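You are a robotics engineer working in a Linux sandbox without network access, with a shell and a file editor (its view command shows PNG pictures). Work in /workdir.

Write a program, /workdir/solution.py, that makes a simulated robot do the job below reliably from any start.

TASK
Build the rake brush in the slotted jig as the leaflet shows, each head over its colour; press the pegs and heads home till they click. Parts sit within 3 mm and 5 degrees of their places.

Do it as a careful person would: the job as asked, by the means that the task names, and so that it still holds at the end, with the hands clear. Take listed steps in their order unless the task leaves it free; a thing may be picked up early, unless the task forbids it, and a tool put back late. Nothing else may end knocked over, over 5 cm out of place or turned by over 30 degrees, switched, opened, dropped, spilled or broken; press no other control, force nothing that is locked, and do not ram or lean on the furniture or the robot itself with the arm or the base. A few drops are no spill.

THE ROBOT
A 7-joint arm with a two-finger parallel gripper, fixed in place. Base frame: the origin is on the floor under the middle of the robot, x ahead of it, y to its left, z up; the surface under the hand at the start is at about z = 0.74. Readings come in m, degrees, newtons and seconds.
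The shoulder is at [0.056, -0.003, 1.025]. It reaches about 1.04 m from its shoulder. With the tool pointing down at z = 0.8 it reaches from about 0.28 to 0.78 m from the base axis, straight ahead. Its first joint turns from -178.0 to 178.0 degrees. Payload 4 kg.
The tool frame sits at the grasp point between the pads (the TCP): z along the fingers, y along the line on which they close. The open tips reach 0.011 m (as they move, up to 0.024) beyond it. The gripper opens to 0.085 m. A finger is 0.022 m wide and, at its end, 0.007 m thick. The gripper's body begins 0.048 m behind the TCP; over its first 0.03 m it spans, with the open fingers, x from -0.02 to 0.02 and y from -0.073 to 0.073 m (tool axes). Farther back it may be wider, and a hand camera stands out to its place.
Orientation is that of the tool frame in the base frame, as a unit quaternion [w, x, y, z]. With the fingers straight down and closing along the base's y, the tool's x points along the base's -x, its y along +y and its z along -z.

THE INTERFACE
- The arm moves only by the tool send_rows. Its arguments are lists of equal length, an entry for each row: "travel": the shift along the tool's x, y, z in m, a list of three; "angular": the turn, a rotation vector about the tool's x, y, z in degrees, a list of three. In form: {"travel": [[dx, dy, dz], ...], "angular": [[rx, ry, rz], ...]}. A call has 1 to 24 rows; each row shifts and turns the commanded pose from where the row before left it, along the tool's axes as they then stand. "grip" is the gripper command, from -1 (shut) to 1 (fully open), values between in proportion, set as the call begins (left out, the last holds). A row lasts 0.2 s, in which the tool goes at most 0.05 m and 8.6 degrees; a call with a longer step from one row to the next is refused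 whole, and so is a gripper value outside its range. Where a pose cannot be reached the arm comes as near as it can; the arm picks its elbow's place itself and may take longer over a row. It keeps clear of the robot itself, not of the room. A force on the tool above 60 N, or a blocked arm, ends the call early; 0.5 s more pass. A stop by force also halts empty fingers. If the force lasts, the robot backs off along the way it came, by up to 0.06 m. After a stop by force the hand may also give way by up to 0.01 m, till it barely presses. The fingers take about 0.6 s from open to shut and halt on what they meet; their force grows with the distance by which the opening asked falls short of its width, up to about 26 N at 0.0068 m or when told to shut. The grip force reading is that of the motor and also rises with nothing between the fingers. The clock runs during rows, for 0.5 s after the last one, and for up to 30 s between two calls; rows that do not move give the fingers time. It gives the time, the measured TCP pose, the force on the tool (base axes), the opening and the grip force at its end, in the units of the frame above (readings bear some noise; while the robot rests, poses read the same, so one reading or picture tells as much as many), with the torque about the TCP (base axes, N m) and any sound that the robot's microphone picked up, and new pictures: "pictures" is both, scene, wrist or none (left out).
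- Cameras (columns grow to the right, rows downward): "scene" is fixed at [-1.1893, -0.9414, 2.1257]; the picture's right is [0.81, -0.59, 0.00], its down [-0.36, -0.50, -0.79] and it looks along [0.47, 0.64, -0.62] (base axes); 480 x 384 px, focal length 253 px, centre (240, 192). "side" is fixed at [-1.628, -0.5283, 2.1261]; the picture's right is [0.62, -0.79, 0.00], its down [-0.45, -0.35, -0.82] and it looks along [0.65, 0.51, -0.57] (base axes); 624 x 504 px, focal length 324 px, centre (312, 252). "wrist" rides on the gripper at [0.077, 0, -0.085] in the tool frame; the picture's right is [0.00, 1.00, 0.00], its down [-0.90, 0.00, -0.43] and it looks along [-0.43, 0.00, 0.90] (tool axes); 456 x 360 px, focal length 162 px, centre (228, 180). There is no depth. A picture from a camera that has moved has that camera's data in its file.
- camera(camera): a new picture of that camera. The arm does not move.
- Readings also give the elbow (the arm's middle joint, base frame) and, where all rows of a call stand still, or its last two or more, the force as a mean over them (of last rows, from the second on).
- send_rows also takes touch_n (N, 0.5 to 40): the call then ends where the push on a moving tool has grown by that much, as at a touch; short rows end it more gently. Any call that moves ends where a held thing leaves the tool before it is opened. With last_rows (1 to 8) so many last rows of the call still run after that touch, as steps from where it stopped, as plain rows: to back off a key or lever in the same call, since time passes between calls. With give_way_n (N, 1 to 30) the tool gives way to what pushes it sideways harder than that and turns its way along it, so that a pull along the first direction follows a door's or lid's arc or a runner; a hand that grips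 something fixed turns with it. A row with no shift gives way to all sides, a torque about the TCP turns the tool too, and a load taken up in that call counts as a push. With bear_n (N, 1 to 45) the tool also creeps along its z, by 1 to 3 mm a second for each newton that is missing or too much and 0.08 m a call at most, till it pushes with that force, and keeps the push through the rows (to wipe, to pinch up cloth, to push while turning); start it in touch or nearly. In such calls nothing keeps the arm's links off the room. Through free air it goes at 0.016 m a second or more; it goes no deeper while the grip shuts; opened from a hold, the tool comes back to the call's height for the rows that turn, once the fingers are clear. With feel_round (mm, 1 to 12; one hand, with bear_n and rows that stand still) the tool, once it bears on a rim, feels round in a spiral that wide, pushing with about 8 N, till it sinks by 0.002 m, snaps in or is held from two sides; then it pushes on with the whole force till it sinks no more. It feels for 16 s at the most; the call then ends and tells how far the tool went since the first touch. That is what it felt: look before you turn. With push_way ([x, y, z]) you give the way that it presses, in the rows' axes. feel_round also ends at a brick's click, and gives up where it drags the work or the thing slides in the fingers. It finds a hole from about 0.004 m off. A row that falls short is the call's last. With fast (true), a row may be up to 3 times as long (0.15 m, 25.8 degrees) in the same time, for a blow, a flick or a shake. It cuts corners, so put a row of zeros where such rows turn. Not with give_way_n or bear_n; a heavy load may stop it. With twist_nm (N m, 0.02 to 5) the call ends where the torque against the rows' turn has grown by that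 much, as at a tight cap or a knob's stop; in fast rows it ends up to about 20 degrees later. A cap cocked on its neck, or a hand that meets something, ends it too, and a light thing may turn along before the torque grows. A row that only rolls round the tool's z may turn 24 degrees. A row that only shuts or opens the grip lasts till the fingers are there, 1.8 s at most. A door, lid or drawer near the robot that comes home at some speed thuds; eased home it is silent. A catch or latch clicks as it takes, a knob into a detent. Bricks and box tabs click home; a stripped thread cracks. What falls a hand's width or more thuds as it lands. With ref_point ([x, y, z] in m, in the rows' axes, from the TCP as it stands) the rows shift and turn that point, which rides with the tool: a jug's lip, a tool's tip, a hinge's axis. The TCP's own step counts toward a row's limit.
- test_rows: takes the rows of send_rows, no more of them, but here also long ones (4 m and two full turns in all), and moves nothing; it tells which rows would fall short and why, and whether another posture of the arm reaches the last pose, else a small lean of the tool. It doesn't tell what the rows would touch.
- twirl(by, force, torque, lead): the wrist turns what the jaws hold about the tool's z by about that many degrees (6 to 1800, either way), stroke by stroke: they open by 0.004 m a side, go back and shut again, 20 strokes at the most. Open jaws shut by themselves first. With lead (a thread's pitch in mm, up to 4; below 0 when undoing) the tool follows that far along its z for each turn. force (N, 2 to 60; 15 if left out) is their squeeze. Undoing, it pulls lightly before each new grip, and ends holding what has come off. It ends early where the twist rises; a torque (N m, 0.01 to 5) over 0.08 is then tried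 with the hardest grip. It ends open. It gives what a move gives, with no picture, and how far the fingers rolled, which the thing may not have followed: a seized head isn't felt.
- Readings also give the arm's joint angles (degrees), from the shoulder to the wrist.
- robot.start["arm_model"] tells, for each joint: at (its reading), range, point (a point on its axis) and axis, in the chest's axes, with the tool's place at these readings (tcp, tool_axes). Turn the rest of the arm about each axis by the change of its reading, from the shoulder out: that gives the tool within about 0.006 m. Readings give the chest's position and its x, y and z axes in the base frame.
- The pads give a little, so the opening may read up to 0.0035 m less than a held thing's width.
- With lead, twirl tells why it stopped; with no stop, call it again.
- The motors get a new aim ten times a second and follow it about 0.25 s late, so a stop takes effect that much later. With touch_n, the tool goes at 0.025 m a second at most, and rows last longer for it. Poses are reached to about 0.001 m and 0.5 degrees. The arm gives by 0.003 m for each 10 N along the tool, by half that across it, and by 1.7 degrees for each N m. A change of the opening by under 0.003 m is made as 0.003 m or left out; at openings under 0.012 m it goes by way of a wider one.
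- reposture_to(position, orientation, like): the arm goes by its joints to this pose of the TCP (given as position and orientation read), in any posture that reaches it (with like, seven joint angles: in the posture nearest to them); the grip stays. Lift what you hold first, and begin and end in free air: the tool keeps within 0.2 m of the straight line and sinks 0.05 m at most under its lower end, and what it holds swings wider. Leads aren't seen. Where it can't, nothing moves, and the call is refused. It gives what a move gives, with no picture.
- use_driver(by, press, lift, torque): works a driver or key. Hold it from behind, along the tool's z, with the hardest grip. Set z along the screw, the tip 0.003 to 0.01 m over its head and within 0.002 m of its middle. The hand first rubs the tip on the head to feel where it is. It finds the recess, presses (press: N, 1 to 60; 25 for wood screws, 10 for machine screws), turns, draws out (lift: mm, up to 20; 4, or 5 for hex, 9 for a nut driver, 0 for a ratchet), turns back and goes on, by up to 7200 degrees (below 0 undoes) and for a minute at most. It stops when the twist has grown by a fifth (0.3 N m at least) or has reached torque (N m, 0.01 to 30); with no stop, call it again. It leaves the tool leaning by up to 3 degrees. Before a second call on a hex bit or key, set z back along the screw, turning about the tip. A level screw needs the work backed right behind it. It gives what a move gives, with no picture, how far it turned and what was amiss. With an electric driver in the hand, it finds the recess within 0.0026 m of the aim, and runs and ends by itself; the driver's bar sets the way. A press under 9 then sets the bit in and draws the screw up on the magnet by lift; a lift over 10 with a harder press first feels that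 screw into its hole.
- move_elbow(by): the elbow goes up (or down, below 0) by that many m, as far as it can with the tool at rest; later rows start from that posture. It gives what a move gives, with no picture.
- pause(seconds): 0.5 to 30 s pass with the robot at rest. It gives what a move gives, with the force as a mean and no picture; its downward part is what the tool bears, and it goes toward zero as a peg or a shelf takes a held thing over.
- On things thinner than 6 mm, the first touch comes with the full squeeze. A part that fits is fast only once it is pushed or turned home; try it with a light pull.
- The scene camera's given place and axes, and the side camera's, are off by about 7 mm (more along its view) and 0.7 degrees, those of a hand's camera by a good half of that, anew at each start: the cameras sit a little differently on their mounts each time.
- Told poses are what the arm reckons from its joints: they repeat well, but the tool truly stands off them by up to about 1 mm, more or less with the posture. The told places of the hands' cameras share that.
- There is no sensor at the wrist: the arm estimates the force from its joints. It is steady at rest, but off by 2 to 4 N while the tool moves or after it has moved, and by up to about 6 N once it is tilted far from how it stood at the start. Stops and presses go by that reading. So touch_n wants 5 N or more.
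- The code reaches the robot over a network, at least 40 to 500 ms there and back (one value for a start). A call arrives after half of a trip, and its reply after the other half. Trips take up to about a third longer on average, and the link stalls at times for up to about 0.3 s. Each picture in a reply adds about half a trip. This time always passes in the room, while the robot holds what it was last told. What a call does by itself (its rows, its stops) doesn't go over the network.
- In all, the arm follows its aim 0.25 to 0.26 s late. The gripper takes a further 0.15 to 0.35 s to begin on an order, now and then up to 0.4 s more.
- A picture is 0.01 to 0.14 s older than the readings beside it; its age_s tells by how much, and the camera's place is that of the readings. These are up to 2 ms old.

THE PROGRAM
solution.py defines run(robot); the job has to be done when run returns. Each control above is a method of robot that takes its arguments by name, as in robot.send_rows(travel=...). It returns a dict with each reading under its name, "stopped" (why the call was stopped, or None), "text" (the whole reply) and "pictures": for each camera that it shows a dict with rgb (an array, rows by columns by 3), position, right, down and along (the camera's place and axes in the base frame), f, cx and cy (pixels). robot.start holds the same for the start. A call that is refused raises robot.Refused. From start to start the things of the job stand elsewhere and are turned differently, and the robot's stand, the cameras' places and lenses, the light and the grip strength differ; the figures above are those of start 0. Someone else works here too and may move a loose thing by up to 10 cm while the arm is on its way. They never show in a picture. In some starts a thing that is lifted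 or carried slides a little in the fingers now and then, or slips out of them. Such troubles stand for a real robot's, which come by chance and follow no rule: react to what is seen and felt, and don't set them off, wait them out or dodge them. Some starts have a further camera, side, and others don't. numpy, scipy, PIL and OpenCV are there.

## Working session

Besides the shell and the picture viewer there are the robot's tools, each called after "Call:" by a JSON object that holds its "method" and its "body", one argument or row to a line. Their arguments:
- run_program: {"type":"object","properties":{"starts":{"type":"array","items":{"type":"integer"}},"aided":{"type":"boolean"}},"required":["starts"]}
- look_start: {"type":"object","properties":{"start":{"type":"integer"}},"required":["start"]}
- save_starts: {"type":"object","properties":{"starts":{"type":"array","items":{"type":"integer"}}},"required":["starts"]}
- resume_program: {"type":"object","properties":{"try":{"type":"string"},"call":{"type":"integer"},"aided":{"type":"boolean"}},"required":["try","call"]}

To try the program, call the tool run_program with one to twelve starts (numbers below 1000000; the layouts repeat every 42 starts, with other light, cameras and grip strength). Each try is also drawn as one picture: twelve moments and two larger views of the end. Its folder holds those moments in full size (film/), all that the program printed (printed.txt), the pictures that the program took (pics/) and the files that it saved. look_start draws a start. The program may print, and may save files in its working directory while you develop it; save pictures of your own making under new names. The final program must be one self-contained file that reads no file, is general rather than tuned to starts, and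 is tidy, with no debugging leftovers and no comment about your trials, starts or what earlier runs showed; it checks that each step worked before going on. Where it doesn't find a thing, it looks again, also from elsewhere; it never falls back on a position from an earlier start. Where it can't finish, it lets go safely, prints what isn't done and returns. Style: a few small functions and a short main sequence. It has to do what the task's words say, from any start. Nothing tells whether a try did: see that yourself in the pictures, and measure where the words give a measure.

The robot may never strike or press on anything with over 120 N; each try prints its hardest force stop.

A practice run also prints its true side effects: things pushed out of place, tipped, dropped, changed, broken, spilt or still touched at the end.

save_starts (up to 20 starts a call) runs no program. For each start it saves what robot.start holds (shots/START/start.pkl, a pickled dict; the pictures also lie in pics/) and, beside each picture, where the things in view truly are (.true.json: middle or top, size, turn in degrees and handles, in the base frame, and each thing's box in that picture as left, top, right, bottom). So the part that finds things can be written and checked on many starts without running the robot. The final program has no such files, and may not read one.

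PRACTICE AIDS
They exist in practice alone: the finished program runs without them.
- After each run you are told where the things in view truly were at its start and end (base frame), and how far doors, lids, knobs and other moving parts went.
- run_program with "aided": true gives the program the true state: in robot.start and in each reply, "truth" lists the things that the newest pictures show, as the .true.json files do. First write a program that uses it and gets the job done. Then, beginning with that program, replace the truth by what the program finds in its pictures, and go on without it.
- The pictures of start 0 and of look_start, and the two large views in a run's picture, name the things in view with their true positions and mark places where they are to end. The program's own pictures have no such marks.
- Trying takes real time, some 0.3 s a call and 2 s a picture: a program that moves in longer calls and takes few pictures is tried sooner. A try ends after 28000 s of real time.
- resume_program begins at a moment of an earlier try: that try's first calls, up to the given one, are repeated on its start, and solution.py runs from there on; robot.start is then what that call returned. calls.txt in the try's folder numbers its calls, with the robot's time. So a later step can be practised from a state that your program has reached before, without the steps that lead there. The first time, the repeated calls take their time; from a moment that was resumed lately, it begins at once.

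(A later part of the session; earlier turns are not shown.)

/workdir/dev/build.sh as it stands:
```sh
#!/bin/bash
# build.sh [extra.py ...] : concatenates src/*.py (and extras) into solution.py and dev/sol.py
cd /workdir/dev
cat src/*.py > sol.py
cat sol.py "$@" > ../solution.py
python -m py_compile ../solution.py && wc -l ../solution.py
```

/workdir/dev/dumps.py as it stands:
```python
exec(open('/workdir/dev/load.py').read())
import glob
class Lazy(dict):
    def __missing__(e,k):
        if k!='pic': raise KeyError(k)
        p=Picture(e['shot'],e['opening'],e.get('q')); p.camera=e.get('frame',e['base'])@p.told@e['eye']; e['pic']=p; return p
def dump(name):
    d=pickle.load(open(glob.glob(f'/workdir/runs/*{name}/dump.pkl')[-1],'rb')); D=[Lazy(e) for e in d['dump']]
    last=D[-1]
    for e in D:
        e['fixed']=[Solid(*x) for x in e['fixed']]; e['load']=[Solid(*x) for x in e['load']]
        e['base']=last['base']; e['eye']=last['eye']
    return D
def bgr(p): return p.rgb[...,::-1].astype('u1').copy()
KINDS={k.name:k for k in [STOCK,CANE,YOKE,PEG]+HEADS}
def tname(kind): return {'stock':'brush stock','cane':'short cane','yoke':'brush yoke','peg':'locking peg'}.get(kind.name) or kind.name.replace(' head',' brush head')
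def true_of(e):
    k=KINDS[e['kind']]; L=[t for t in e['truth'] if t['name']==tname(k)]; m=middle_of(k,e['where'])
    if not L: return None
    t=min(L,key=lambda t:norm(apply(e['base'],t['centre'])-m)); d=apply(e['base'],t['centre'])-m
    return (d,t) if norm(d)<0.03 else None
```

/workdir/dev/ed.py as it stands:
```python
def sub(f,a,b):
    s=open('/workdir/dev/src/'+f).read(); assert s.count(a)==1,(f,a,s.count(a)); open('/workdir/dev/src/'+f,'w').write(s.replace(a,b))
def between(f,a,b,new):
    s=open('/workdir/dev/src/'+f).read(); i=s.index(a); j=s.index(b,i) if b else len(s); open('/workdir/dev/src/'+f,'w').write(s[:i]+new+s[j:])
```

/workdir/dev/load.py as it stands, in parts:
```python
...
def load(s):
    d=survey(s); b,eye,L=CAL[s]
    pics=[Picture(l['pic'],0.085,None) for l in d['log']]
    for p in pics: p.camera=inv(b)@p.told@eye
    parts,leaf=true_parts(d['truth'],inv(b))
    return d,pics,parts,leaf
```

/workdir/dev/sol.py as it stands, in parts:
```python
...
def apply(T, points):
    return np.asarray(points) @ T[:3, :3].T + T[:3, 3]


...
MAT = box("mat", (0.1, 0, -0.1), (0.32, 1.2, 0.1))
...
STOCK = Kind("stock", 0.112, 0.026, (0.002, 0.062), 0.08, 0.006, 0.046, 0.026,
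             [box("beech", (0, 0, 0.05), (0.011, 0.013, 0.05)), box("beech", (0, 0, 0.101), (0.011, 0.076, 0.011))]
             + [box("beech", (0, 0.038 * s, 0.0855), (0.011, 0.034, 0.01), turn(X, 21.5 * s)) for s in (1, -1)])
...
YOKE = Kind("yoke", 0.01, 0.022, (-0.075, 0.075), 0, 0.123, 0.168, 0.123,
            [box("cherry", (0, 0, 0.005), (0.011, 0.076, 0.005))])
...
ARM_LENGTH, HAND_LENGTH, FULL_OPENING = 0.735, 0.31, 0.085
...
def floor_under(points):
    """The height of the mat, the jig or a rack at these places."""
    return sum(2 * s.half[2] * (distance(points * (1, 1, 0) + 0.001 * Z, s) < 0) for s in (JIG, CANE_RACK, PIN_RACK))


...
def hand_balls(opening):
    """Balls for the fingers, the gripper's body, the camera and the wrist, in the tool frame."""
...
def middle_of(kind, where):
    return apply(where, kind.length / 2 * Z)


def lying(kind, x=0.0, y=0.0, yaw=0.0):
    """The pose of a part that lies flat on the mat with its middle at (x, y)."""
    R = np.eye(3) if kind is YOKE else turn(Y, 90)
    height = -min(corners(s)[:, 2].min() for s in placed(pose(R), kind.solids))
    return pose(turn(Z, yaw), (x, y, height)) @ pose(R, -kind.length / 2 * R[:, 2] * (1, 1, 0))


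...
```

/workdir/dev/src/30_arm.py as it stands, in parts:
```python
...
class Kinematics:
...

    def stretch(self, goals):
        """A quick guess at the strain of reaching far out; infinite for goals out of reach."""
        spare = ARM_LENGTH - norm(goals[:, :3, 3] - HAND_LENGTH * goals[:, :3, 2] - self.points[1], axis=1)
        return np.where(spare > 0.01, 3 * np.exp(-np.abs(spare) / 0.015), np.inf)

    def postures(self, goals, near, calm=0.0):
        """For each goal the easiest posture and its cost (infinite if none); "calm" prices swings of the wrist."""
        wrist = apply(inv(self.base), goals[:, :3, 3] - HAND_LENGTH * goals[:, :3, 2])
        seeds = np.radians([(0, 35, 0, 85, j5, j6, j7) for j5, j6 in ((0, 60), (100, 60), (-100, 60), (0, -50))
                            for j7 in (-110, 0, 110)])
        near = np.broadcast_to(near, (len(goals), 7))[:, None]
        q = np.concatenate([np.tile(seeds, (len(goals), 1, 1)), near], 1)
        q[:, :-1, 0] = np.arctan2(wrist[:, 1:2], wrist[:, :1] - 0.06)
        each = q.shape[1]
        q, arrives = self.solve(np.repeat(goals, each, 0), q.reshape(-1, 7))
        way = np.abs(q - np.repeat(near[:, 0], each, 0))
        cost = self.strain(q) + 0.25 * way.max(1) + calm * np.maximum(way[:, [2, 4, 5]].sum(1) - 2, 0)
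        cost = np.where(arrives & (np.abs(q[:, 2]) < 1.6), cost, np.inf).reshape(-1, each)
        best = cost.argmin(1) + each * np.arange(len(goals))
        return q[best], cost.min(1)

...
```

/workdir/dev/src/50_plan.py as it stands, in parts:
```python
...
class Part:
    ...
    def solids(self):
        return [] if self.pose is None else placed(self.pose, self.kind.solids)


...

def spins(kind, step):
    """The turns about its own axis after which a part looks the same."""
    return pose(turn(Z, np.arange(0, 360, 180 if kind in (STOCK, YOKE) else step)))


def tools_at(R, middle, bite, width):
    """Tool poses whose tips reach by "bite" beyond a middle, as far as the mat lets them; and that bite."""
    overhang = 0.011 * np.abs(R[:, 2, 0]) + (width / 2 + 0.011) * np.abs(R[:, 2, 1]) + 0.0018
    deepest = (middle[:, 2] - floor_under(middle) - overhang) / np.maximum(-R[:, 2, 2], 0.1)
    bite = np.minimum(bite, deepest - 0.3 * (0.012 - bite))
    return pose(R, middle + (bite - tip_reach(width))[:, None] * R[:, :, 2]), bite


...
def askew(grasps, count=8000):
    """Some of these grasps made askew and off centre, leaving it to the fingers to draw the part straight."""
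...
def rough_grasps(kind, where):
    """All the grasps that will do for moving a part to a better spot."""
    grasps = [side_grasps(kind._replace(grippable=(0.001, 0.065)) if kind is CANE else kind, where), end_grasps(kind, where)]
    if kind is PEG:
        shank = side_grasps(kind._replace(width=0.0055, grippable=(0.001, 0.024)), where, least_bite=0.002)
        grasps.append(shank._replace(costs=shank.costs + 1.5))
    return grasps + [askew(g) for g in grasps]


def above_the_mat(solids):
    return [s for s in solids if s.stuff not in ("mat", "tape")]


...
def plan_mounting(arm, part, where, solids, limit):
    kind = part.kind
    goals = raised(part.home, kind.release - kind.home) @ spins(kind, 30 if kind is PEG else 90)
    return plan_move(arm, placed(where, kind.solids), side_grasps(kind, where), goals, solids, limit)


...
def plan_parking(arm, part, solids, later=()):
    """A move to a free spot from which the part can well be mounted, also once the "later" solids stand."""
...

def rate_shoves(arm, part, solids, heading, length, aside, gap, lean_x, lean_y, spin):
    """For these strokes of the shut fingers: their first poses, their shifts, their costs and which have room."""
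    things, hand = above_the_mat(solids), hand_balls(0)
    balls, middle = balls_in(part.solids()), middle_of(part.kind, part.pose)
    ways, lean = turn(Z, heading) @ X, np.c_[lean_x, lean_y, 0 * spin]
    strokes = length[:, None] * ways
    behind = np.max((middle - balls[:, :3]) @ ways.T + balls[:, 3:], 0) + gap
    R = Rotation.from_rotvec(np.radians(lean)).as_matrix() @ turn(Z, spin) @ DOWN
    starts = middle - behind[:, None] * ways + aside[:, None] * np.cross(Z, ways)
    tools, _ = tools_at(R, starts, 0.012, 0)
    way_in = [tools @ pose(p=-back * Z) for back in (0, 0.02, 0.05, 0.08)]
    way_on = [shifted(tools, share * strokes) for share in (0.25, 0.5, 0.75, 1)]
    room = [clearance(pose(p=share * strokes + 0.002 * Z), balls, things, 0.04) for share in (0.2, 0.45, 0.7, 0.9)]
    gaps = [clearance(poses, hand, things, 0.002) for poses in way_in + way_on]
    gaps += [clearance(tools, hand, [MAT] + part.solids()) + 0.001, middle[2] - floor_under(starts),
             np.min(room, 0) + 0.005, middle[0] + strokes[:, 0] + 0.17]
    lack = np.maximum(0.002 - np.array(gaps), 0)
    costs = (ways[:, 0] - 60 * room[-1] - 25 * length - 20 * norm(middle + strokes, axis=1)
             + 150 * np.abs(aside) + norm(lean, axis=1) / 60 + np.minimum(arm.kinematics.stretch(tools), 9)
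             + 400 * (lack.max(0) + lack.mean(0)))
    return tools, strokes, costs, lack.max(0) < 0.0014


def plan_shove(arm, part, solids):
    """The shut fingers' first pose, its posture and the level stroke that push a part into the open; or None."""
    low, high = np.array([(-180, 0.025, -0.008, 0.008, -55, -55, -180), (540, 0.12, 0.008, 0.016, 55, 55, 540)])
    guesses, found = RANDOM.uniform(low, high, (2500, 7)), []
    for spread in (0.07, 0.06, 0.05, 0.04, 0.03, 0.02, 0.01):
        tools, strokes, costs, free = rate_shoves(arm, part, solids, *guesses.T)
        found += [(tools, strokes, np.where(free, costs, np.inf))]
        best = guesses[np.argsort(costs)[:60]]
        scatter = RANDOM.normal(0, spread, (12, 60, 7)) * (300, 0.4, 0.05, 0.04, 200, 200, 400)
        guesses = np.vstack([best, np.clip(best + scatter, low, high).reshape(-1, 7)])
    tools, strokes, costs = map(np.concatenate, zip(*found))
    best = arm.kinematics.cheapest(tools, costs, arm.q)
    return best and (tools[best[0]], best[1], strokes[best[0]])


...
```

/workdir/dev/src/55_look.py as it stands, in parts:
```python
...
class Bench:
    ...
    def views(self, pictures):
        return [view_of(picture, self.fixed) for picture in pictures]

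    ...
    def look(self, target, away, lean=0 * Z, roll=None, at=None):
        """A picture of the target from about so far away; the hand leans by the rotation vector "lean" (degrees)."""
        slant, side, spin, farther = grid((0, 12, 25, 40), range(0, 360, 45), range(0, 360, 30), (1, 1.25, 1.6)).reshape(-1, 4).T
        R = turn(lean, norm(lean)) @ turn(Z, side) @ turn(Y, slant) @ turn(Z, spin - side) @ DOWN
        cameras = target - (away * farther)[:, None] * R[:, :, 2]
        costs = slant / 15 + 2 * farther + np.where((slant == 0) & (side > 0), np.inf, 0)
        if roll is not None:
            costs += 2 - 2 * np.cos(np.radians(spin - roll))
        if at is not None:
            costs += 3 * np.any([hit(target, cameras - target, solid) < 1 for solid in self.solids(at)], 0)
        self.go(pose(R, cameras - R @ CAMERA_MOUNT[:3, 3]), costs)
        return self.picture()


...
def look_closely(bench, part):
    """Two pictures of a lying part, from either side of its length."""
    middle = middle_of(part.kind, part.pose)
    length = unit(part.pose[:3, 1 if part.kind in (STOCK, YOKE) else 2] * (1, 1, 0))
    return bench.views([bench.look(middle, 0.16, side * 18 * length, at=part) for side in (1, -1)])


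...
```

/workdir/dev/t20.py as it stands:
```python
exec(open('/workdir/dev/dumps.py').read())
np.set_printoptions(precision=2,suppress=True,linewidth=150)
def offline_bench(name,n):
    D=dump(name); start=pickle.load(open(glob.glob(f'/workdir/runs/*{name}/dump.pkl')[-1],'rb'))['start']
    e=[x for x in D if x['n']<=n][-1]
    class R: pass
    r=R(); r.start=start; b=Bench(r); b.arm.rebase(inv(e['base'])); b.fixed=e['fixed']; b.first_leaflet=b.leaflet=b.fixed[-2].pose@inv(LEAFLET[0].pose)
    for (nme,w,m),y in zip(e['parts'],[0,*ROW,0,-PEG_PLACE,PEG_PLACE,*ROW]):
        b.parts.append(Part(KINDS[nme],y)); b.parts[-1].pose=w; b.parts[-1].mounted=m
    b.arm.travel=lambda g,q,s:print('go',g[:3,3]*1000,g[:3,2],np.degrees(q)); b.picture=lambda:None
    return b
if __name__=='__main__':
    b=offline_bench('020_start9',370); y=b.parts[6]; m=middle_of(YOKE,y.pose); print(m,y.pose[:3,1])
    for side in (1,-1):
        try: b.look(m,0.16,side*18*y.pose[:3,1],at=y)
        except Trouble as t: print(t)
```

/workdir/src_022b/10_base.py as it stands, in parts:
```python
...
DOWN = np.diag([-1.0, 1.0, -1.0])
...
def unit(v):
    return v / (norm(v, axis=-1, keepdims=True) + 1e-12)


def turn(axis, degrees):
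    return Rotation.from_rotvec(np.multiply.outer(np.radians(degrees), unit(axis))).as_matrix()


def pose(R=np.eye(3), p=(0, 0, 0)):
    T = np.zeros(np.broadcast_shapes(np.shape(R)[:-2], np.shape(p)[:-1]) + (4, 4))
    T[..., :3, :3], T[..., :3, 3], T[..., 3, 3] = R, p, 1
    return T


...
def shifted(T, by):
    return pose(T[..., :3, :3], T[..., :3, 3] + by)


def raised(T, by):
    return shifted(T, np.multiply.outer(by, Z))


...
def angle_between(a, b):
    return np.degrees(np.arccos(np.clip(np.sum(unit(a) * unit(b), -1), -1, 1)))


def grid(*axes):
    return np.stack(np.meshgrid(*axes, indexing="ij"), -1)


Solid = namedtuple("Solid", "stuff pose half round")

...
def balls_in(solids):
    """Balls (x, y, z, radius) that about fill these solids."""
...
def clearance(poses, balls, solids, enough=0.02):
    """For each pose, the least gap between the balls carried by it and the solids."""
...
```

```bash
cd /workdir/dev; cat > t41.py <<'EOF'
exec(open('/workdir/dev/t20.py').read().split("if __name__")[0])
D=dump('028_start28')
last=None
for e in D:
    for t in e['truth'] or []:
        if t['name']=='brush yoke':
            c=np.round(apply(e['base'],t['centre'])*1000)
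            if last is None or norm(c-last)>2: print(e['n'],c,t['centre'],t.get('turn'),t.get('yaw')); last=c
EOF
timeout 300 python t41.py; ls /workdir/shots | head -50; ls /workdir/runs | wc -l
```

```text
1 [ 145. -281.    5.] [0.816, -0.431, 0.745] None 55.0
321 [ 197. -293.    5.] [0.868, -0.443, 0.745] None 54.0
356 [ 220. -295.    5.] [0.891, -0.445, 0.745] None 54.0
390 [ 230. -297.    5.] [0.901, -0.447, 0.745] None 55.0
0
1
10
11
12
13
14
15
16
17
18
19
2
3
4
42
43
44
45
46
47
48
49
5
50
51
52
53
54
55
56
57
58
59
6
60
61
7
8
9
80
```

```bash
cd /workdir/dev; cp -r src /workdir/src_028; cat > t42.py <<'EOF'
import json,glob,numpy as np,pickle,os
# radial distance of the parts at the starts seen so far
rows=[]
for d in sorted(glob.glob('/workdir/shots/*')):
    s=int(os.path.basename(d)); seen={}
    for f in glob.glob(d+'/pics/*.true.json'):
        j=json.load(open(f)); L=j if isinstance(j,list) else j.get('things') or j.get('truth') or list(j.values())[0]
        for t in L:
            c=t.get('centre') or t.get('middle')
            if c and any(k in t['name'] for k in('stock','yoke','peg','head','jig')): seen[(t['name'],round(c[0],2),round(c[1],2))]=c
    out={}
    for (n,_,_),c in seen.items(): 
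        k=n.split()[-1]; out[k]=max(out.get(k,0),np.hypot(c[0]-0.056,c[1]))
    print(s,{k:round(float(v),2) for k,v in sorted(out.items())})
EOF
python t42.py
```

```text
0 {'head': 0.83, 'stock': 0.53, 'yoke': 0.66}
1 {'head': 0.78, 'peg': 0.64, 'stock': 0.48, 'yoke': 0.59}
10 {'head': 0.7, 'peg': 0.71, 'stock': 0.58, 'yoke': 0.74}
11 {'head': 0.77, 'peg': 0.69, 'stock': 0.46, 'yoke': 0.9}
12 {'head': 0.78, 'peg': 0.54, 'stock': 0.51, 'yoke': 0.65}
13 {'head': 0.82, 'peg': 0.6, 'stock': 0.5, 'yoke': 0.68}
14 {'head': 0.72, 'peg': 0.68, 'stock': 0.46, 'yoke': 0.57}
15 {'head': 0.78, 'peg': 0.68, 'stock': 0.49, 'yoke': 0.65}
16 {'head': 0.72, 'peg': 0.46, 'stock': 0.55, 'yoke': 0.58}
17 {'head': 0.54, 'peg': 0.51, 'stock': 0.34, 'yoke': 0.39}
18 {'head': 0.8, 'peg': 0.83, 'stock': 0.5, 'yoke': 0.53}
19 {'head': 0.83, 'peg': 0.76, 'stock': 0.44, 'yoke': 0.67}
2 {'head': 0.64, 'peg': 0.63, 'stock': 0.46, 'yoke': 0.5}
3 {'head': 0.59, 'peg': 0.57, 'stock': 0.46, 'yoke': 0.52}
4 {'head': 0.8, 'peg': 0.47, 'stock': 0.53, 'yoke': 0.56}
42 {'head': 0.83, 'stock': 0.53, 'yoke': 0.66}
43 {'head': 0.78, 'peg': 0.6, 'stock': 0.48, 'yoke': 0.59}
44 {'head': 0.64, 'stock': 0.46, 'yoke': 0.5}
45 {'head': 0.59, 'peg': 0.7, 'stock': 0.46, 'yoke': 0.52}
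46 {'head': 0.8, 'peg': 0.47, 'stock': 0.53, 'yoke': 0.56}
47 {'head': 0.65, 'peg': 0.47, 'stock': 0.48, 'yoke': 0.49}
48 {'head': 0.61, 'peg': 0.36, 'stock': 0.42, 'yoke': 0.44}
49 {'head': 0.72, 'peg': 0.52, 'stock': 0.35, 'yoke': 0.45}
5 {'head': 0.47, 'peg': 0.47, 'stock': 0.48, 'yoke': 0.49}
50 {'head': 0.68, 'peg': 0.45, 'stock': 0.43, 'yoke': 0.48}
51 {'head': 0.76, 'stock': 0.49, 'yoke': 0.85}
52 {'head': 0.7, 'peg': 0.64, 'stock': 0.58, 'yoke': 0.74}
53 {'head': 0.77, 'peg': 0.69, 'stock': 0.46, 'yoke': 0.9}
54 {'head': 0.78, 'peg': 0.54, 'stock': 0.51, 'yoke': 0.65}
55 {'head': 0.82, 'peg': 0.6, 'stock': 0.5, 'yoke': 0.68}
56 {'head': 0.72, 'peg': 0.68, 'stock': 0.46, 'yoke': 0.57}
57 {'head': 0.78, 'peg': 0.68, 'stock': 0.49, 'yoke': 0.65}
58 {'head': 0.72, 'peg': 0.46, 'stock': 0.55, 'yoke': 0.58}
59 {'head': 0.54, 'peg': 0.51, 'stock': 0.34, 'yoke': 0.39}
6 {'head': 0.61, 'peg': 0.36, 'stock': 0.42, 'yoke': 0.44}
60 {'head': 0.8, 'stock': 0.5, 'yoke': 0.53}
61 {'head': 0.83, 'stock': 0.44, 'yoke': 0.67}
7 {'head': 0.72, 'peg': 0.52, 'stock': 0.35, 'yoke': 0.45}
8 {'head': 0.68, 'stock': 0.43, 'yoke': 0.48}
9 {'head': 0.76, 'stock': 0.49, 'yoke': 0.85}
```

```bash
cd /workdir/dev; cat > e1.py <<'EOF'
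from ed import *
between('30_arm.py','    def stretch(self, goals):','    def postures(','''    def spare(self, goals):
        """How much farther the arm could reach than to these goals."""
        return ARM_LENGTH - norm(goals[:, :3, 3] - HAND_LENGTH * goals[:, :3, 2] - self.points[1], axis=1)

    def stretch(self, goals):
        """A quick guess at the strain of reaching far out; infinite for goals out of reach."""
        spare = self.spare(goals)
        return np.where(spare > 0.01, 3 * np.exp(-np.abs(spare) / 0.015), np.inf)

''')
between('50_plan.py','def rate_shoves(','def plan_shove(','''def rate_shoves(arm, part, solids, heading, length, aside, gap, lean_x, lean_y, spin):
    """For these strokes of the shut fingers: their first poses, their shifts, their costs and which have room."""
    things, hand = above_the_mat(solids), hand_balls(0)
    balls, middle = balls_in(part.solids()), middle_of(part.kind, part.pose)
    ways, lean = turn(Z, heading) @ X, np.c_[lean_x, lean_y, 0 * spin]
    slides, strokes = length[:, None] * ways, (length + gap - 0.008)[:, None] * ways
    behind = np.max((middle - balls[:, :3]) @ ways.T + balls[:, 3:], 0) + gap
    R = Rotation.from_rotvec(np.radians(lean)).as_matrix() @ turn(Z, spin) @ DOWN
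    starts, ends = middle - behind[:, None] * ways + aside[:, None] * np.cross(Z, ways), middle + slides
    tools, _ = tools_at(R, starts, 0.012, 0)
    way_in = [tools @ pose(p=-back * Z) for back in (0, 0.02, 0.05, 0.08)]
    way_on = [shifted(tools, share * strokes) for share in (0.25, 0.5, 0.75, 1)]
    room = [clearance(pose(p=share * slides + 0.002 * Z), balls, things, 0.04) for share in (0.2, 0.45, 0.7, 0.9)]
    gaps = [clearance(poses, hand, things, 0.002) for poses in way_in + way_on]
    gaps += [clearance(tools, hand, [MAT] + part.solids()) + 0.001, middle[2] - floor_under(starts),
             np.min(room, 0) + 0.005, ends[:, 0] + 0.17]
    gaps += [arm.kinematics.spare(poses) - 0.014 for poses in (tools, way_on[-1])]
    lack = np.maximum(0.002 - np.array(gaps), 0)
    remote = np.maximum(norm((ends - arm.kinematics.points[1])[:, :2], axis=1) - 0.72, 0)
    costs = (ways[:, 0] - 60 * room[-1] - 25 * length - 20 * np.minimum(norm(ends, axis=1), 0.22) + 100 * remote
             + 150 * np.abs(aside) + 50 * gap + norm(lean, axis=1) / 60 + 400 * (lack.max(0) + lack.mean(0)))
    return tools, strokes, costs, lack.max(0) < 0.0014


''')
sub('50_plan.py','(540, 0.12, 0.008, 0.016, 55, 55, 540)','(540, 0.12, 0.008, 0.03, 55, 55, 540)')
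sub('55_look.py','''        slant, side, spin, farther = grid((0, 12, 25, 40), range(0, 360, 45), range(0, 360, 30), (1, 1.25, 1.6)).reshape(-1, 4).T
''','''        slant, side, spin, farther = choices((0, 12, 25, 40, 55), range(0, 360, 45), range(0, 360, 30), (1, 1.25, 1.6))
''')
sub('10_base.py','''Solid = namedtuple(''','''def choices(*axes):
    """Every combination of these values, as one flat array for each."""
    return grid(*axes).reshape(-1, len(axes)).T


Solid = namedtuple(''')
EOF
python e1.py; ./build.sh debug.py
cat > t43.py <<'EOF'
# coverage at far reach: random lying parts; mount / park / shove and the looks
exec(open('/workdir/dev/t20.py').read().split("if __name__")[0])
import sys
name,kind,N=sys.argv[1],sys.argv[2],int(sys.argv[3]); b=offline_bench(name,9999); rng=np.random.default_rng(int(sys.argv[4]) if len(sys.argv)>4 else 0)
k={'peg':8,'head':12,'cane':4,'yoke':6,'stock':0}[kind]; part=b.parts[k]
for i,p in enumerate(b.parts): p.pose=p.home if i<k else None; p.mounted=i<k; p.racked=False
b.arm.travel=lambda *a:None
sh=b.arm.kinematics.points[1]; res=[]
while len(res)<N:
    x,y=rng.uniform(-0.1,0.3),rng.uniform(-0.4,0.4); w=lying(part.kind,x,y,rng.uniform(0,360)); w=raised(w,floor_under(middle_of(part.kind,w)))
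    r=np.hypot(x-sh[0],y-sh[1])
    if not 0.8<r<0.93 or clearance(w[None],balls_in(part.kind.solids),above_the_mat(b.solids(part)))[0]<0.003: continue
    part.pose=w; t=time.time(); rad=unit(np.array([x-sh[0],y-sh[1],0]))
    try: 
        m=middle_of(part.kind,w); l=unit(w[:3,1 if k in(0,6) else 2]*(1,1,0)); [b.look(m,0.16,s*18*l,at=part) for s in(1,-1)]; lk=''
    except Trouble: lk='NOLOOK'
    o='mount' if plan_mounting(b.arm,part,w,b.solids(part),7) else 'park' if plan_parking(b.arm,part,b.solids(part)) else None
    if not o:
        s=plan_shove(b.arm,part,b.solids(part)); o='shove %s radial %.0f z%s'%((s[2]*1000).round(),s[2]@rad*1000,s[0][:3,2].round(1)) if s else 'NONE'
    if lk or o[:4] in('shov','NONE'): print((m*1000).round(),'r %.2f'%r,'ang %.0f'%angle_between(l*np.sign(l@rad),rad),lk,o,'%.1fs'%(time.time()-t),flush=True)
    res.append(o[:4])
print({r:res.count(r) for r in set(res)})
EOF
timeout 550 python t43.py 028_start28 yoke 30
```

```text
1549 ../solution.py
[ 190. -330.    5.] r 0.93 ang 83  shove [-116.   33.    0.] radial -116 z[ 0.8 -0.3 -0.5] 8.5s
[ 128. -325.    5.] r 0.87 ang 84  shove [-97.   8.   0.] radial -86 z[ 0.6 -0.3 -0.7] 11.6s
[ 204. -283.    5.] r 0.92 ang 71  shove [-120.   18.    0.] radial -115 z[ 0.8 -0.2 -0.6] 11.9s
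{'moun': 16, 'shov': 3, 'park': 11}
```

```bash
cd /workdir/dev; cat mkresume.py; sed -n 380,389p ../runs/028_start28/log.txt; tail -3 ../runs/028_start28/calls.txt; sed -n 300,308p ../runs/028_start28/calls.txt
```

```text
# mkresume.py run call -> resume.py (restores the bench state; append after debug.py)
import sys,pickle,glob,base64
d=pickle.load(open(glob.glob(f'/workdir/runs/*{sys.argv[1]}/dump.pkl')[-1],'rb'))['dump']; e=[x for x in d if x['n']<=int(sys.argv[2])][-1]
st={k:e.get(k,0) for k in ('base','offsets','eye','fixed','parts')}
open('/workdir/dev/resume.py','w').write('''
import base64
def _run(robot):
    st=pickle.loads(base64.b64decode(%r)); bench=Bench(robot); bench.arm.rebase(inv(st['base']),st['offsets']); bench.eye=st['eye']
    bench.fixed=[Solid(*x) for x in st['fixed']]; bench.first_leaflet=bench.leaflet=bench.fixed[-2].pose@inv(LEAFLET[0].pose); K={k.name:k for k in [STOCK,CANE,YOKE,PEG]+HEADS}
    for i,((n,w,m),y) in enumerate(zip(st['parts'],[0,*ROW,0,-PEG_PLACE,PEG_PLACE,*ROW])):
        p=Part(K[n],y,CANE_HOLES[i-1] if n=='cane' else None); p.pose=w; p.mounted=p.seated=m
        p.racked=p.rack is not None and w is not None and np.allclose(w,p.rack); bench.parts.append(p)
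    get_clear(bench); look_over(bench)
    todo=[p for p in bench.parts if not p.seated][:%d]
    print([persist(mount,bench,p,14) for p in todo])
'''%(base64.b64encode(pickle.dumps(st)),int(sys.argv[3])))
   #298 t524 send  [2.3, 54.9, 270.9] w20.3 [-1.0, 0.5, 0.3]  
   #299 t526 send {'grip': 1.0} [2.5, 55.1, 270.7] w85.1 [-1.0, 0.5, 0.5]  
   #300 t529 repo  [-14.4, 11.8, 247.8] w85.1 [-0.8, 0.3, 0.6]  
   #301 t531 repo  [-33.0, -32.7, 224.9] w85.1 [-0.5, -0.5, 0.9]  
   #302 t532 send  [-32.9, -32.5, 224.9] w85.1 [-0.5, -0.6, 0.9]  
   #303 t533 send  [-32.9, -32.5, 224.9] w85.1 [-0.5, -0.6, 0.9]  
   mounted cane true-est [-0.3, -0.1, 0.0] tilt 0/0
   #304 t535 send  [-32.6, -32.1, 254.4] w85.1 [-0.9, -0.5, 1.5]  
   #305 t536 send {'grip': 1.0} [-33.0, -32.0, 254.8] w85.1 [-1.4, -0.1, 1.6]  
== mount yoke
661 1467.9 s send_rows
662 1468.9 s send_rows
663 1471.8 s reposture_to
300 528.8 s reposture_to
301 531.4 s reposture_to
302 532.3 s send_rows
303 533.4 s send_rows
304 534.7 s send_rows
305 535.6 s send_rows
306 539.8 s reposture_to
307 543.0 s reposture_to
308 544.0 s send_rows
```

```bash
cd /workdir/dev; python mkresume.py 028_start28 305 1; ./build.sh debug.py resume.py
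```

```text
1560 ../solution.py
```

Call:
{"method": "resume_program", "body": {
  "try": "028_start28",
  "call": 305,
  "aided": true
}}

```text
start 28: the program ran to its end; ended at 1992 s after 514 calls; force stops 0; side effects: none; picture: runs/029_start28/film.png
truly, at the start (base frame, m): brush stock middle [0.552, 0.027, 0.751], turned -111.0 degrees; brush yoke middle [0.816, -0.431, 0.745], turned 55.0 degrees; short cane middle [0.737, 0.122, 0.778], turned -90.0 degrees; short cane middle [0.737, 0.081, 0.778], turned -90.0 degrees; short cane middle [0.737, 0.04, 0.778], turned -90.0 degrees; short cane middle [0.737, -0.001, 0.778], turned -90.0 degrees; short cane middle [0.737, -0.042, 0.778], turned -90.0 degrees; flax brush head middle [0.608, -0.478, 0.749], turned 8.0 degrees; pine brush head middle [0.754, -0.255, 0.755], turned -41.0 degrees; rush brush head middle [0.485, -0.232, 0.749], turned -148.0 degrees; heather brush head middle [0.545, -0.277, 0.749], turned 6.0 degrees; hemp brush head middle [0.574, -0.099, 0.749], turned -172.0 degrees; locking peg middle [0.548, -0.156, 0.746], turned 107.0 degrees; brass collar middle [0.56, 0.31, 0.751], turned -90.0 degrees; twine bridle middle [0.56, 0.235, 0.749], turned -90.0 degrees; clamp ring middle [0.56, 0.39, 0.744], turned -90.0 degrees
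truly, at the end (base frame, m): brush stock middle [0.67, -0.15, 0.802], turned -90.0 degrees; brush yoke middle [0.671, -0.15, 0.868], turned 90.0 degrees; short cane middle [0.671, -0.106, 0.875], turned -179.0 degrees; short cane middle [0.671, -0.128, 0.875], turned -90.0 degrees; short cane middle [0.671, -0.15, 0.875], turned -90.0 degrees; short cane middle [0.671, -0.172, 0.875], turned -90.0 degrees; short cane middle [0.671, -0.194, 0.875], turned -90.0 degrees; flax brush head middle [0.608, -0.478, 0.749], turned 8.0 degrees; pine brush head middle [0.754, -0.255, 0.755], turned -41.0 degrees; rush brush head middle [0.485, -0.232, 0.749], turned -148.0 degrees; heather brush head middle [0.545, -0.277, 0.749], turned 6.0 degrees; hemp brush head middle [0.549, 0.118, 0.749], turned -91.0 degrees; rake brush leaflet middle [0.894, -0.131, 0.873], turned -91.0 degrees; twine bridle middle [0.56, 0.235, 0.749], turned -90.0 degrees; new tuft middle [0.66, 0.28, 0.777], turned -90.0 degrees
Trying again: the fingers missed the yoke.
Trying again: the fingers missed the yoke.
Trying again: the fingers missed the yoke.
Trying again: the fingers missed the yoke.
Trying again: the fingers missed the yoke.
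Trying again: the fingers missed the yoke.
Trying again: the fingers missed the yoke.
Trying again: the fingers missed the yoke.
Trying again: the fingers missed the yoke.
[True]
calls 514 t 1992 mounted 7 clicks 0 parked SHOVE SHOVE SHOVE yoke cpu 508
```

```bash
cd /workdir; grep -v "^   #" runs/029_start28/log.txt | grep -v "find \|    fit\|leaflet" | head -120
```

```text
== mount yoke
  located yoke [147.0, -281.0, 5.0] true-est [-1.4, -0.1, 0.0] tilt 0/0 2.8s
== make room for yoke
  plan_parking False 0.4s
== mount yoke
  located yoke [91.0, -263.0, 5.0] true-est [-0.5, -0.1, 0.0] tilt 0/0 3.7s
== make room for yoke
  plan_parking True 0.9s
  pick cost 7.2 w22/48 [101.0, -237.0, 28.0] z [ 0.64  0.3  -0.71] goal [-120.0, 120.0, 0.0] put z [ 0.71 -0.   -0.71]
!! pick the fingers missed the yoke
== mount yoke
  located yoke [92.0, -264.0, 5.0] true-est [-0.9, 0.3, 0.0] tilt 0/0 2.5s
== make room for yoke
  plan_parking True 0.7s
  pick cost 6.5 w22/48 [88.0, -257.0, 28.0] z [ 0.57  0.22 -0.79] goal [-120.0, 120.0, 0.0] put z [ 0.61 -0.   -0.79]
!! pick the fingers missed the yoke
== mount yoke
  located yoke [94.0, -264.0, 5.0] true-est [-1.0, 0.0, 0.0] tilt 0/0 3.3s
== make room for yoke
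  plan_parking True 0.9s
  pick cost 6.0 w22/48 [91.0, -260.0, 28.0] z [ 0.57  0.22 -0.79] goal [-120.0, 120.0, 0.0] put z [ 0.61 -0.   -0.79]
!! pick the fingers missed the yoke
== mount yoke
  located yoke [92.0, -261.0, 5.0] true-est [-0.4, 0.3, 0.0] tilt 0/0 3.6s
== make room for yoke
  plan_parking True 1.2s
  pick cost 6.4 w22/48 [88.0, -256.0, 28.0] z [ 0.56  0.23 -0.79] goal [-120.0, 120.0, 0.0] put z [ 0.61 -0.   -0.79]
!! pick the fingers missed the yoke
== mount yoke
  located yoke [86.0, -256.0, 5.0] true-est [-0.3, -0.2, 0.0] tilt 0/0 3.2s
== make room for yoke
== mount yoke
  located yoke [85.0, -275.0, 5.0] true-est [-0.4, 0.0, 0.0] tilt 0/0 3.2s
== make room for yoke
  plan_parking True 0.9s
  pick cost 8.3 w22/48 [45.0, -319.0, 28.0] z [-0.04 -0.71 -0.71] goal [-120.0, 120.0, 0.0] put z [ 0.71 -0.   -0.71]
!! pick the fingers missed the yoke
== mount yoke
  located yoke [85.0, -279.0, 5.0] true-est [-0.6, -0.3, 0.0] tilt 0/0 3.7s
== make room for yoke
  plan_parking True 1.3s
  pick cost 6.6 w22/48 [80.0, -273.0, 29.0] z [ 0.57  0.22 -0.79] goal [-120.0, 120.0, 0.0] put z [ 0.61 -0.   -0.79]
!! pick the fingers missed the yoke
== mount yoke
  located yoke [82.0, -272.0, 5.0] true-est [-0.5, -0.7, 0.0] tilt 0/0 4.0s
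== make room for yoke
  plan_parking True 0.9s
  pick cost 7.7 w22/48 [100.0, -233.0, 28.0] z [ 0.62  0.33 -0.71] goal [-120.0, 120.0, 0.0] put z [ 0.71 -0.   -0.71]
!! pick the fingers missed the yoke
== mount yoke
  located yoke [85.0, -276.0, 5.0] true-est [-1.0, 0.6, 0.0] tilt 0/0 4.7s
== make room for yoke
  plan_parking True 1.1s
  pick cost 7.6 w22/48 [89.0, -257.0, 28.0] z [ 0.55  0.26 -0.79] goal [-120.0, 120.0, 0.0] put z [ 0.61 -0.   -0.79]
!! pick the fingers missed the yoke
== mount yoke
  located yoke [80.0, -267.0, 5.0] true-est [-0.4, -0.0, 0.0] tilt 0/0 4.0s
== make room for yoke
== mount yoke
  located yoke [74.0, -296.0, 5.0] true-est [0.2, 0.7, 0.0] tilt 0/0 3.2s
== make room for yoke
  plan_parking True 0.7s
  pick cost 7.0 w22/48 [48.0, -332.0, 27.0] z [ 0.01 -0.71 -0.71] goal [-120.0, 120.0, 0.0] put z [ 0.71 -0.   -0.71]
!! pick the fingers missed the yoke
== mount yoke
  located yoke [65.0, -295.0, 5.0] true-est [-0.2, 0.7, 0.0] tilt 0/0 4.1s
== make room for yoke
  plan_parking True 1.3s
  pick cost 6.5 w22/48 [59.0, -294.0, 28.0] z [ 0.04 -0.61 -0.79] goal [-120.0, 120.0, 0.0] put z [ 0.61 -0.   -0.79]
   held yoke true-est [0.5, 1.1, -0.7] tilt 6/0
   hover yoke true-est [-0.9, 1.1, 0.0] tilt 6/0
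   before release yoke true-est [-1.3, 0.3, -0.5] tilt 5/0
== mount yoke
  located yoke [-120.0, 118.0, 5.0] true-est [-0.7, 0.7, 0.0] tilt 0/0 3.6s
  pick cost 0.9 w22/39 [-118.0, 118.0, 27.0] z [-0.13  0.01 -0.99] goal [0.0, 0.0, 123.0] put z [ 0.    0.13 -0.99]
   held yoke true-est [-0.8, 0.1, -0.3] tilt 0/0
   hover yoke true-est [-0.0, 0.9, 0.5] tilt 0/0
  enter True calls 9 off [-0.1, -0.0, -0.3]
   before release yoke true-est [-0.0, 0.1, 0.3] tilt 0/1
   mounted yoke true-est [0.6, -0.1, 0.0] tilt 0/0
```

```bash
cd /workdir; grep -n -m2 -A14 "pick cost" runs/029_start28/log.txt; grep -n -m1 -A14 "plan_parking False" runs/029_start28/log.txt
```

```text
110:  pick cost 7.2 w22/48 [101.0, -237.0, 28.0] z [ 0.64  0.3  -0.71] goal [-120.0, 120.0, 0.0] put z [ 0.71 -0.   -0.71]
111-   #66 t739 send {'grip': 0.13} [19.3, -216.9, 71.3] w48.3 [-0.1, 0.9, 0.5]  
112-   #67 t742 repo  [60.5, -227.3, 67.0] w48.3 [-1.1, -0.7, 0.7]  
113-   #68 t746 repo  [101.0, -236.9, 62.5] w48.3 [-0.7, -0.3, 0.3]  
114-   #69 t748 send {'touch_n': 7} [101.5, -237.0, 27.5] w48.3 [-1.1, -1.3, 0.3]  
115-   #70 t750 send {'grip': -1.0} [102.9, -238.0, 34.9] w0.0 [-1.3, -0.4, 5.8]  
116-   #71 t752 send {'grip': 0.13} [103.0, -238.1, 34.2] w48.3 [-1.1, 0.3, 0.6]  
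117-!! pick the fingers missed the yoke
118-   #72 t753 send  [102.9, -238.2, 63.8] w48.3 [-0.1, -0.5, -0.3]  
119-   #73 t754 send {'grip': 1.0} [102.7, -238.2, 63.8] w85.1 [-0.7, -0.3, -0.6]  
120-   #74 t758 repo  [102.2, -237.5, 213.9] w85.1 [-1.1, -1.0, -0.8]  
121-   #75 t761 repo  [14.1, -68.2, 214.8] w85.1 [-0.4, 0.3, -0.1]  
122-   #76 t763 repo  [-74.3, 101.2, 213.8] w85.1 [-0.9, 0.2, 0.4]  
123-   #77 t766 repo  [-162.5, 270.1, 214.6] w85.1 [-0.8, 0.2, 0.1]  
124-   #78 t768 repo  [-162.1, 269.6, 159.2] w85.1 [-1.3, 0.7, 1.1]  
--
170:  pick cost 6.5 w22/48 [88.0, -257.0, 28.0] z [ 0.57  0.22 -0.79] goal [-120.0, 120.0, 0.0] put z [ 0.61 -0.   -0.79]
171-   #102 t834 send {'grip': 0.13} [20.4, -217.4, 71.6] w48.3 [0.5, 0.4, 0.2]  
172-   #103 t837 repo  [54.0, -237.1, 66.6] w48.3 [-1.8, 0.5, 0.4]  
173-   #104 t841 repo  [88.5, -257.5, 63.1] w48.3 [-1.2, -0.1, 0.4]  
174-   #105 t843 send {'touch_n': 7} [87.9, -256.8, 27.0] w48.3 [-0.8, 0.1, 0.6]  
175-   #106 t845 send {'grip': -1.0} [89.5, -258.2, 36.0] w0.0 [-1.8, 0.3, 7.4]  
176-   #107 t847 send {'grip': 0.13} [89.7, -258.7, 35.2] w48.3 [-1.1, -0.5, 0.5]  
177-!! pick the fingers missed the yoke
178-   #108 t848 send  [89.0, -258.3, 65.1] w48.3 [-0.6, 0.2, 0.0]  
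179-   #109 t849 send {'grip': 1.0} [89.5, -258.8, 65.0] w85.1 [-0.8, -0.7, 0.3]  
180-   #110 t852 repo  [89.7, -258.5, 215.0] w85.1 [-1.1, 0.3, 0.4]  
181-   #111 t856 repo  [-36.2, 6.7, 214.5] w85.1 [-0.5, -0.5, -0.1]  
182-   #112 t859 repo  [-162.8, 270.2, 215.3] w85.1 [-0.7, 0.0, 0.4]  
183-   #113 t860 repo  [-162.0, 269.7, 158.6] w85.1 [-1.1, -0.6, 1.4]  
184-   #114 t861 send  [-162.0, 269.7, 159.0] w85.1 [-1.1, -0.7, 1.4]  
51:  plan_parking False 0.4s
52-   #30 t631 send {'grip': -1.0} [64.4, -225.1, 47.4] w0.0 [-0.9, -0.1, 1.4]  
53-   #31 t634 repo  [83.5, -255.0, 60.0] w0.0 [-0.2, -0.5, 0.9]  
54-   #32 t638 repo  [100.7, -285.2, 72.5] w0.0 [-1.1, -1.8, 1.9]  
55-   #33 t642 send {'touch_n': 7} [166.8, -286.4, 27.9] w0.0 [-0.3, -0.9, 1.0]  
56-   #34 t647 send {'touch_n': 12} [90.7, -275.5, 27.9] w0.0 [-0.0, -1.0, 0.4]  
57-   #35 t650 send  [166.8, -286.9, 30.5] w0.0 [-1.1, -0.5, 1.7]  
58-   #36 t652 send  [101.7, -285.4, 72.8] w0.0 [-1.5, -0.7, 2.2]  
59-   #37 t653 send {'grip': 1.0} [101.7, -285.4, 73.0] w85.1 [-0.9, -0.6, 1.6]  
60-   #38 t657 repo  [101.9, -285.8, 193.3] w85.1 [-0.2, -0.7, 2.1]  
61-   #39 t660 repo  [-30.0, -8.6, 192.9] w85.1 [-0.7, -0.2, 0.6]  
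62-   #40 t664 repo  [-162.1, 269.7, 193.4] w85.1 [-0.5, -0.4, -0.1]  
63-   #41 t665 repo  [-162.3, 270.0, 159.7] w85.1 [-0.4, -0.1, 0.9]  
64-   #42 t666 send  [-162.4, 269.8, 159.7] w85.1 [-0.4, -0.2, 0.8]  
65-   #43 t671 repo  [-162.5, 89.8, 159.2] w85.1 [-0.8, 0.8, -0.3]  
```

```bash
cd /workdir/dev; cat > e2.py <<'EOF'
from ed import *
between('50_plan.py','def rate_shoves(','def plan_shove(','''def pushed(middle, contacts, slides):
    """The motions of a part after each quarter of the way, as it follows points on it that are pushed along."""
    motions, step = [pose(p=0 * slides)], slides / 4
    for k in range(4):
        point = contacts + k * step
        lever = (point - motions[-1][:, :3] @ [*middle, 1]) * (1, 1, 0)
        twist = np.cross(lever, step) / (0.07 ** 2 + np.sum(lever ** 2, 1, keepdims=True))
        motions.append(pose(Rotation.from_rotvec(twist).as_matrix(), point + step) @ pose(p=-point) @ motions[-1])
    return motions[1:]


def remoteness(arm, part, motions):
    """How much too far out the wrist would be, for a hand that leans along the part after these motions."""
    wrists = middle_of(part.kind, part.pose) + np.outer(np.linspace(-0.25, 0.25, 9), length_of(part))
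    reach = wrists @ motions[:, :2, :3].transpose(0, 2, 1) + motions[:, None, :2, 3] - arm.kinematics.points[1, :2]
    return np.maximum(norm(reach, axis=2).min(1) - 0.67, 0)


def rate_shoves(arm, part, solids, heading, length, aside, gap, lean_x, lean_y, spin):
    """For these strokes of the shut fingers: their first poses, their shifts, their costs and which have room."""
    things, hand = above_the_mat(solids), hand_balls(0)
    balls, middle = balls_in(part.solids()), middle_of(part.kind, part.pose)
    ways, across, lean = turn(Z, heading) @ X, turn(Z, heading) @ Y, np.c_[lean_x, lean_y, 0 * spin]
    offsets = aside * (0.055 if part.kind is YOKE else 0.008)
    in_line = np.abs((balls[:, :3] - middle) @ across.T - offsets) < balls[:, 3:] + 0.009
    behind = np.max(np.where(in_line, (middle - balls[:, :3]) @ ways.T + balls[:, 3:], -1), 0)
    contacts = middle - behind[:, None] * ways + offsets[:, None] * across
    starts, strokes = contacts - gap[:, None] * ways, (length + gap - 0.008)[:, None] * ways
    tools, _ = tools_at(Rotation.from_rotvec(np.radians(lean)).as_matrix() @ turn(Z, spin) @ DOWN, starts, 0.012, 0)
    way_in = [tools @ pose(p=-back * Z) for back in (0, 0.02, 0.05, 0.08)]
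    way_on = [shifted(tools, share * strokes) for share in (0.25, 0.5, 0.75, 1)]
    motions = pushed(middle, contacts, 0.9 * length[:, None] * ways)
    ends = motions[-1][:, :3] @ [*middle, 1]
    room = [clearance(raised(motion, 0.002), balls, things, 0.04) for motion in motions]
    gaps = [clearance(poses, hand, things, 0.002) for poses in way_in + way_on]
    gaps += [clearance(tools, hand, [MAT] + part.solids()) + 0.001, middle[2] - floor_under(starts),
             np.min(room, 0) + 0.005, ends[:, 0] + 0.17, behind + 0.1]
    gaps += [arm.kinematics.spare(poses) - 0.014 for poses in (tools, way_on[-1])]
    lack = np.maximum(0.002 - np.array(gaps), 0)
    gain = 60 * room[-1] + 25 * length + 20 * np.minimum(norm(ends, axis=1), 0.22) - ways[:, 0]
    glancing = np.abs((ways @ length_of(part)) * (across @ length_of(part)))
    costs = (100 * remoteness(arm, part, motions[-1]) - gain + np.abs(aside) + 12 * glancing ** 2 + 50 * gap
             + norm(lean, axis=1) / 60 + 400 * (lack.max(0) + lack.mean(0)))
    return tools, strokes, costs, lack.max(0) < 0.0014


''')
sub('50_plan.py','[(-180, 0.025, -0.008, 0.008, -55, -55, -180), (540, 0.12, 0.008, 0.03, 55, 55, 540)]','[(-180, 0.025, -1, 0.008, -55, -55, -180), (540, 0.12, 1, 0.03, 55, 55, 540)]')
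sub('50_plan.py','(300, 0.4, 0.05, 0.04, 200, 200, 400)','(300, 0.4, 5, 0.06, 200, 200, 400)')
sub('50_plan.py','    return grasps + [askew(g) for g in grasps]','    return grasps + [askew(g) for g in grasps if kind not in (STOCK, YOKE)]')
sub('50_plan.py','''def spins(kind, step):''','''def length_of(part):
    """The level direction in which a lying part is longest."""
    return unit(part.pose[:3, 1 if part.kind in (STOCK, YOKE) else 2] * (1, 1, 0))


def spins(kind, step):''')
sub('55_look.py','''    length = unit(part.pose[:3, 1 if part.kind in (STOCK, YOKE) else 2] * (1, 1, 0))
    return bench.views([bench.look(middle, 0.16, side * 18 * length, at=part) for side in (1, -1)])''','''    return bench.views([bench.look(middle, 0.16, side * 18 * length_of(part), at=part) for side in (1, -1)])''')
EOF
python e2.py; ./build.sh debug.py
sed -i "s/'shove %s radial %.0f z%s'%((s\[2\]\*1000).round(),s\[2\]@rad\*1000,s\[0\]\[:3,2\].round(1))/'shove %s radial %.0f z%s tip %s'%((s[2]*1000).round(),s[2]@rad*1000,s[0][:3,2].round(1),(apply(inv(w)@s[0],0.024*Z)*1000).round())/" t43.py
timeout 570 python t43.py 028_start28 yoke 40
```

```text
1575 ../solution.py
[283. 341.   5.] r 0.91 ang 13  shove [-128.   13.    0.] radial -122 z[ 0.8  0.1 -0.6] tip [ 24. -47.  13.] 29.8s
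[ 190. -330.    5.] r 0.93 ang 83  shove [-111.   73.    0.] radial -133 z[ 0.7 -0.3 -0.6] tip [-25.  51.  12.] 30.6s
[ 128. -325.    5.] r 0.87 ang 84  shove [-115.   50.    0.] radial -124 z[ 0.5 -0.4 -0.8] tip [-24.  50.   9.] 28.8s
[293. 270.   5.] r 0.91 ang 2  shove [-98.  20.   0.] radial -94 z[ 0.7 -0.4 -0.6] tip [ 17. -35.  14.] 35.1s
[250. 353.   5.] r 0.88 ang 9  shove [-80.   0.   0.] radial -78 z[ 0.6  0.3 -0.8] tip [-23.  61.  11.] 27.8s
[241. 311.   5.] r 0.86 ang 74  shove [-119.  -26.    0.] radial -122 z[ 0.5  0.2 -0.8] tip [24. 46.  9.] 25.2s
[  90. -296.    5.] r 0.83 ang 74  shove [-121.  -46.    0.] radial -78 z[ 0.4 -0.3 -0.9] tip [-24.   5.   9.] 26.7s
[ 140. -282.    5.] r 0.86 ang 72  shove [-116.  -31.    0.] radial -86 z[ 0.6 -0.2 -0.8] tip [-21.  24.  10.] 27.2s
[ 116. -343.    5.] r 0.87 ang 69  shove [-118.   42.    0.] radial -121 z[ 0.4 -0.4 -0.8] tip [-24.  49.   9.] 26.2s
[ 126. -378.    5.] r 0.90 ang 32  shove [ 36. 119.   0.] radial -40 z[ 0.4 -0.4 -0.8] tip [-23.  46.  11.] 33.0s
[261. 316.   5.] r 0.89 ang 33  shove [-108.   64.    0.] radial -94 z[ 0.6 -0.2 -0.8] tip [ 22. -49.  11.] 35.1s
[ 204. -283.    5.] r 0.92 ang 71  shove [-84.  98.   0.] radial -120 z[ 0.6 -0.3 -0.7] tip [ 22. -59.  12.] 31.0s
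[  77. -287.    5.] r 0.81 ang 88  shove [ 86. -86.   0.] radial 118 z[ 0.7 -0.1 -0.7] tip [ 27. -55.  12.] 26.4s
[ 174. -265.    5.] r 0.88 ang 58  shove [-49.  75.   0.] radial -79 z[ 0.7 -0.1 -0.7] tip [ 19. -52.  13.] 28.7s
[  97. -376.    5.] r 0.88 ang 87  shove [-114.   35.    0.] radial -112 z[ 0.6 -0.2 -0.8] tip [-21. -62.  12.] 23.2s
[ 229. -257.    5.] r 0.93 ang 1  shove [-51. -70.   0.] radial -16 z[ 0.8  0.  -0.6] tip [17.  7. 14.] 25.7s
[ 186. -312.    5.] r 0.92 ang 63  shove [-101.   19.    0.] radial -97 z[ 0.7 -0.2 -0.7] tip [23. 51. 12.] 21.1s
[  61. -371.    5.] r 0.85 ang 65  shove [-66.  21.   0.] radial -65 z[ 0.6 -0.3 -0.8] tip [-37. -52.  10.] 33.4s
```

```bash
cd /workdir/dev; ./build.sh debug.py resume.py; pgrep -af python | head
```

```text
1586 ../solution.py
```

Call:
{"method": "resume_program", "body": {
  "try": "028_start28",
  "call": 305,
  "aided": true
}}

```text
start 28: the program ran to its end; ended at 810 s after 103 calls; force stops 0; side effects: none; picture: runs/030_start28/film.png
truly, at the start (base frame, m): brush stock middle [0.552, 0.027, 0.751], turned -111.0 degrees; brush yoke middle [0.816, -0.431, 0.745], turned 55.0 degrees; short cane middle [0.737, 0.122, 0.778], turned -90.0 degrees; short cane middle [0.737, 0.081, 0.778], turned -90.0 degrees; short cane middle [0.737, 0.04, 0.778], turned -90.0 degrees; short cane middle [0.737, -0.001, 0.778], turned -90.0 degrees; short cane middle [0.737, -0.042, 0.778], turned -90.0 degrees; flax brush head middle [0.608, -0.478, 0.749], turned 8.0 degrees; pine brush head middle [0.754, -0.255, 0.755], turned -41.0 degrees; rush brush head middle [0.485, -0.232, 0.749], turned -148.0 degrees; heather brush head middle [0.545, -0.277, 0.749], turned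 6.0 degrees; hemp brush head middle [0.574, -0.099, 0.749], turned -172.0 degrees; locking peg middle [0.548, -0.156, 0.746], turned 107.0 degrees; brass collar middle [0.56, 0.31, 0.751], turned -90.0 degrees; twine bridle middle [0.56, 0.235, 0.749], turned -90.0 degrees; clamp ring middle [0.56, 0.39, 0.744], turned -90.0 degrees
truly, at the end (base frame, m): brush stock middle [0.67, -0.15, 0.802], turned -90.0 degrees; brush yoke middle [0.671, -0.15, 0.868], turned 90.0 degrees; short cane middle [0.671, -0.106, 0.875], turned -179.0 degrees; short cane middle [0.671, -0.129, 0.875], turned -90.0 degrees; short cane middle [0.671, -0.15, 0.875], turned -90.0 degrees; short cane middle [0.671, -0.173, 0.875], turned -90.0 degrees; short cane middle [0.671, -0.194, 0.875], turned -90.0 degrees; flax brush head middle [0.608, -0.478, 0.749], turned 8.0 degrees; pine brush head middle [0.754, -0.255, 0.755], turned -41.0 degrees; rush brush head middle [0.485, -0.232, 0.749], turned -148.0 degrees; heather brush head middle [0.545, -0.277, 0.749], turned 6.0 degrees; rake brush leaflet middle [0.892, -0.127, 0.873], turned -92.0 degrees; twine bridle middle [0.56, 0.235, 0.749], turned -90.0 degrees; new tuft middle [0.66, 0.28, 0.777], turned -90.0 degrees
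[True]
calls 103 t 810 mounted 7 clicks 0 parked SHOVE [yoke 12 [0.0, 0.0]] cpu 94
```

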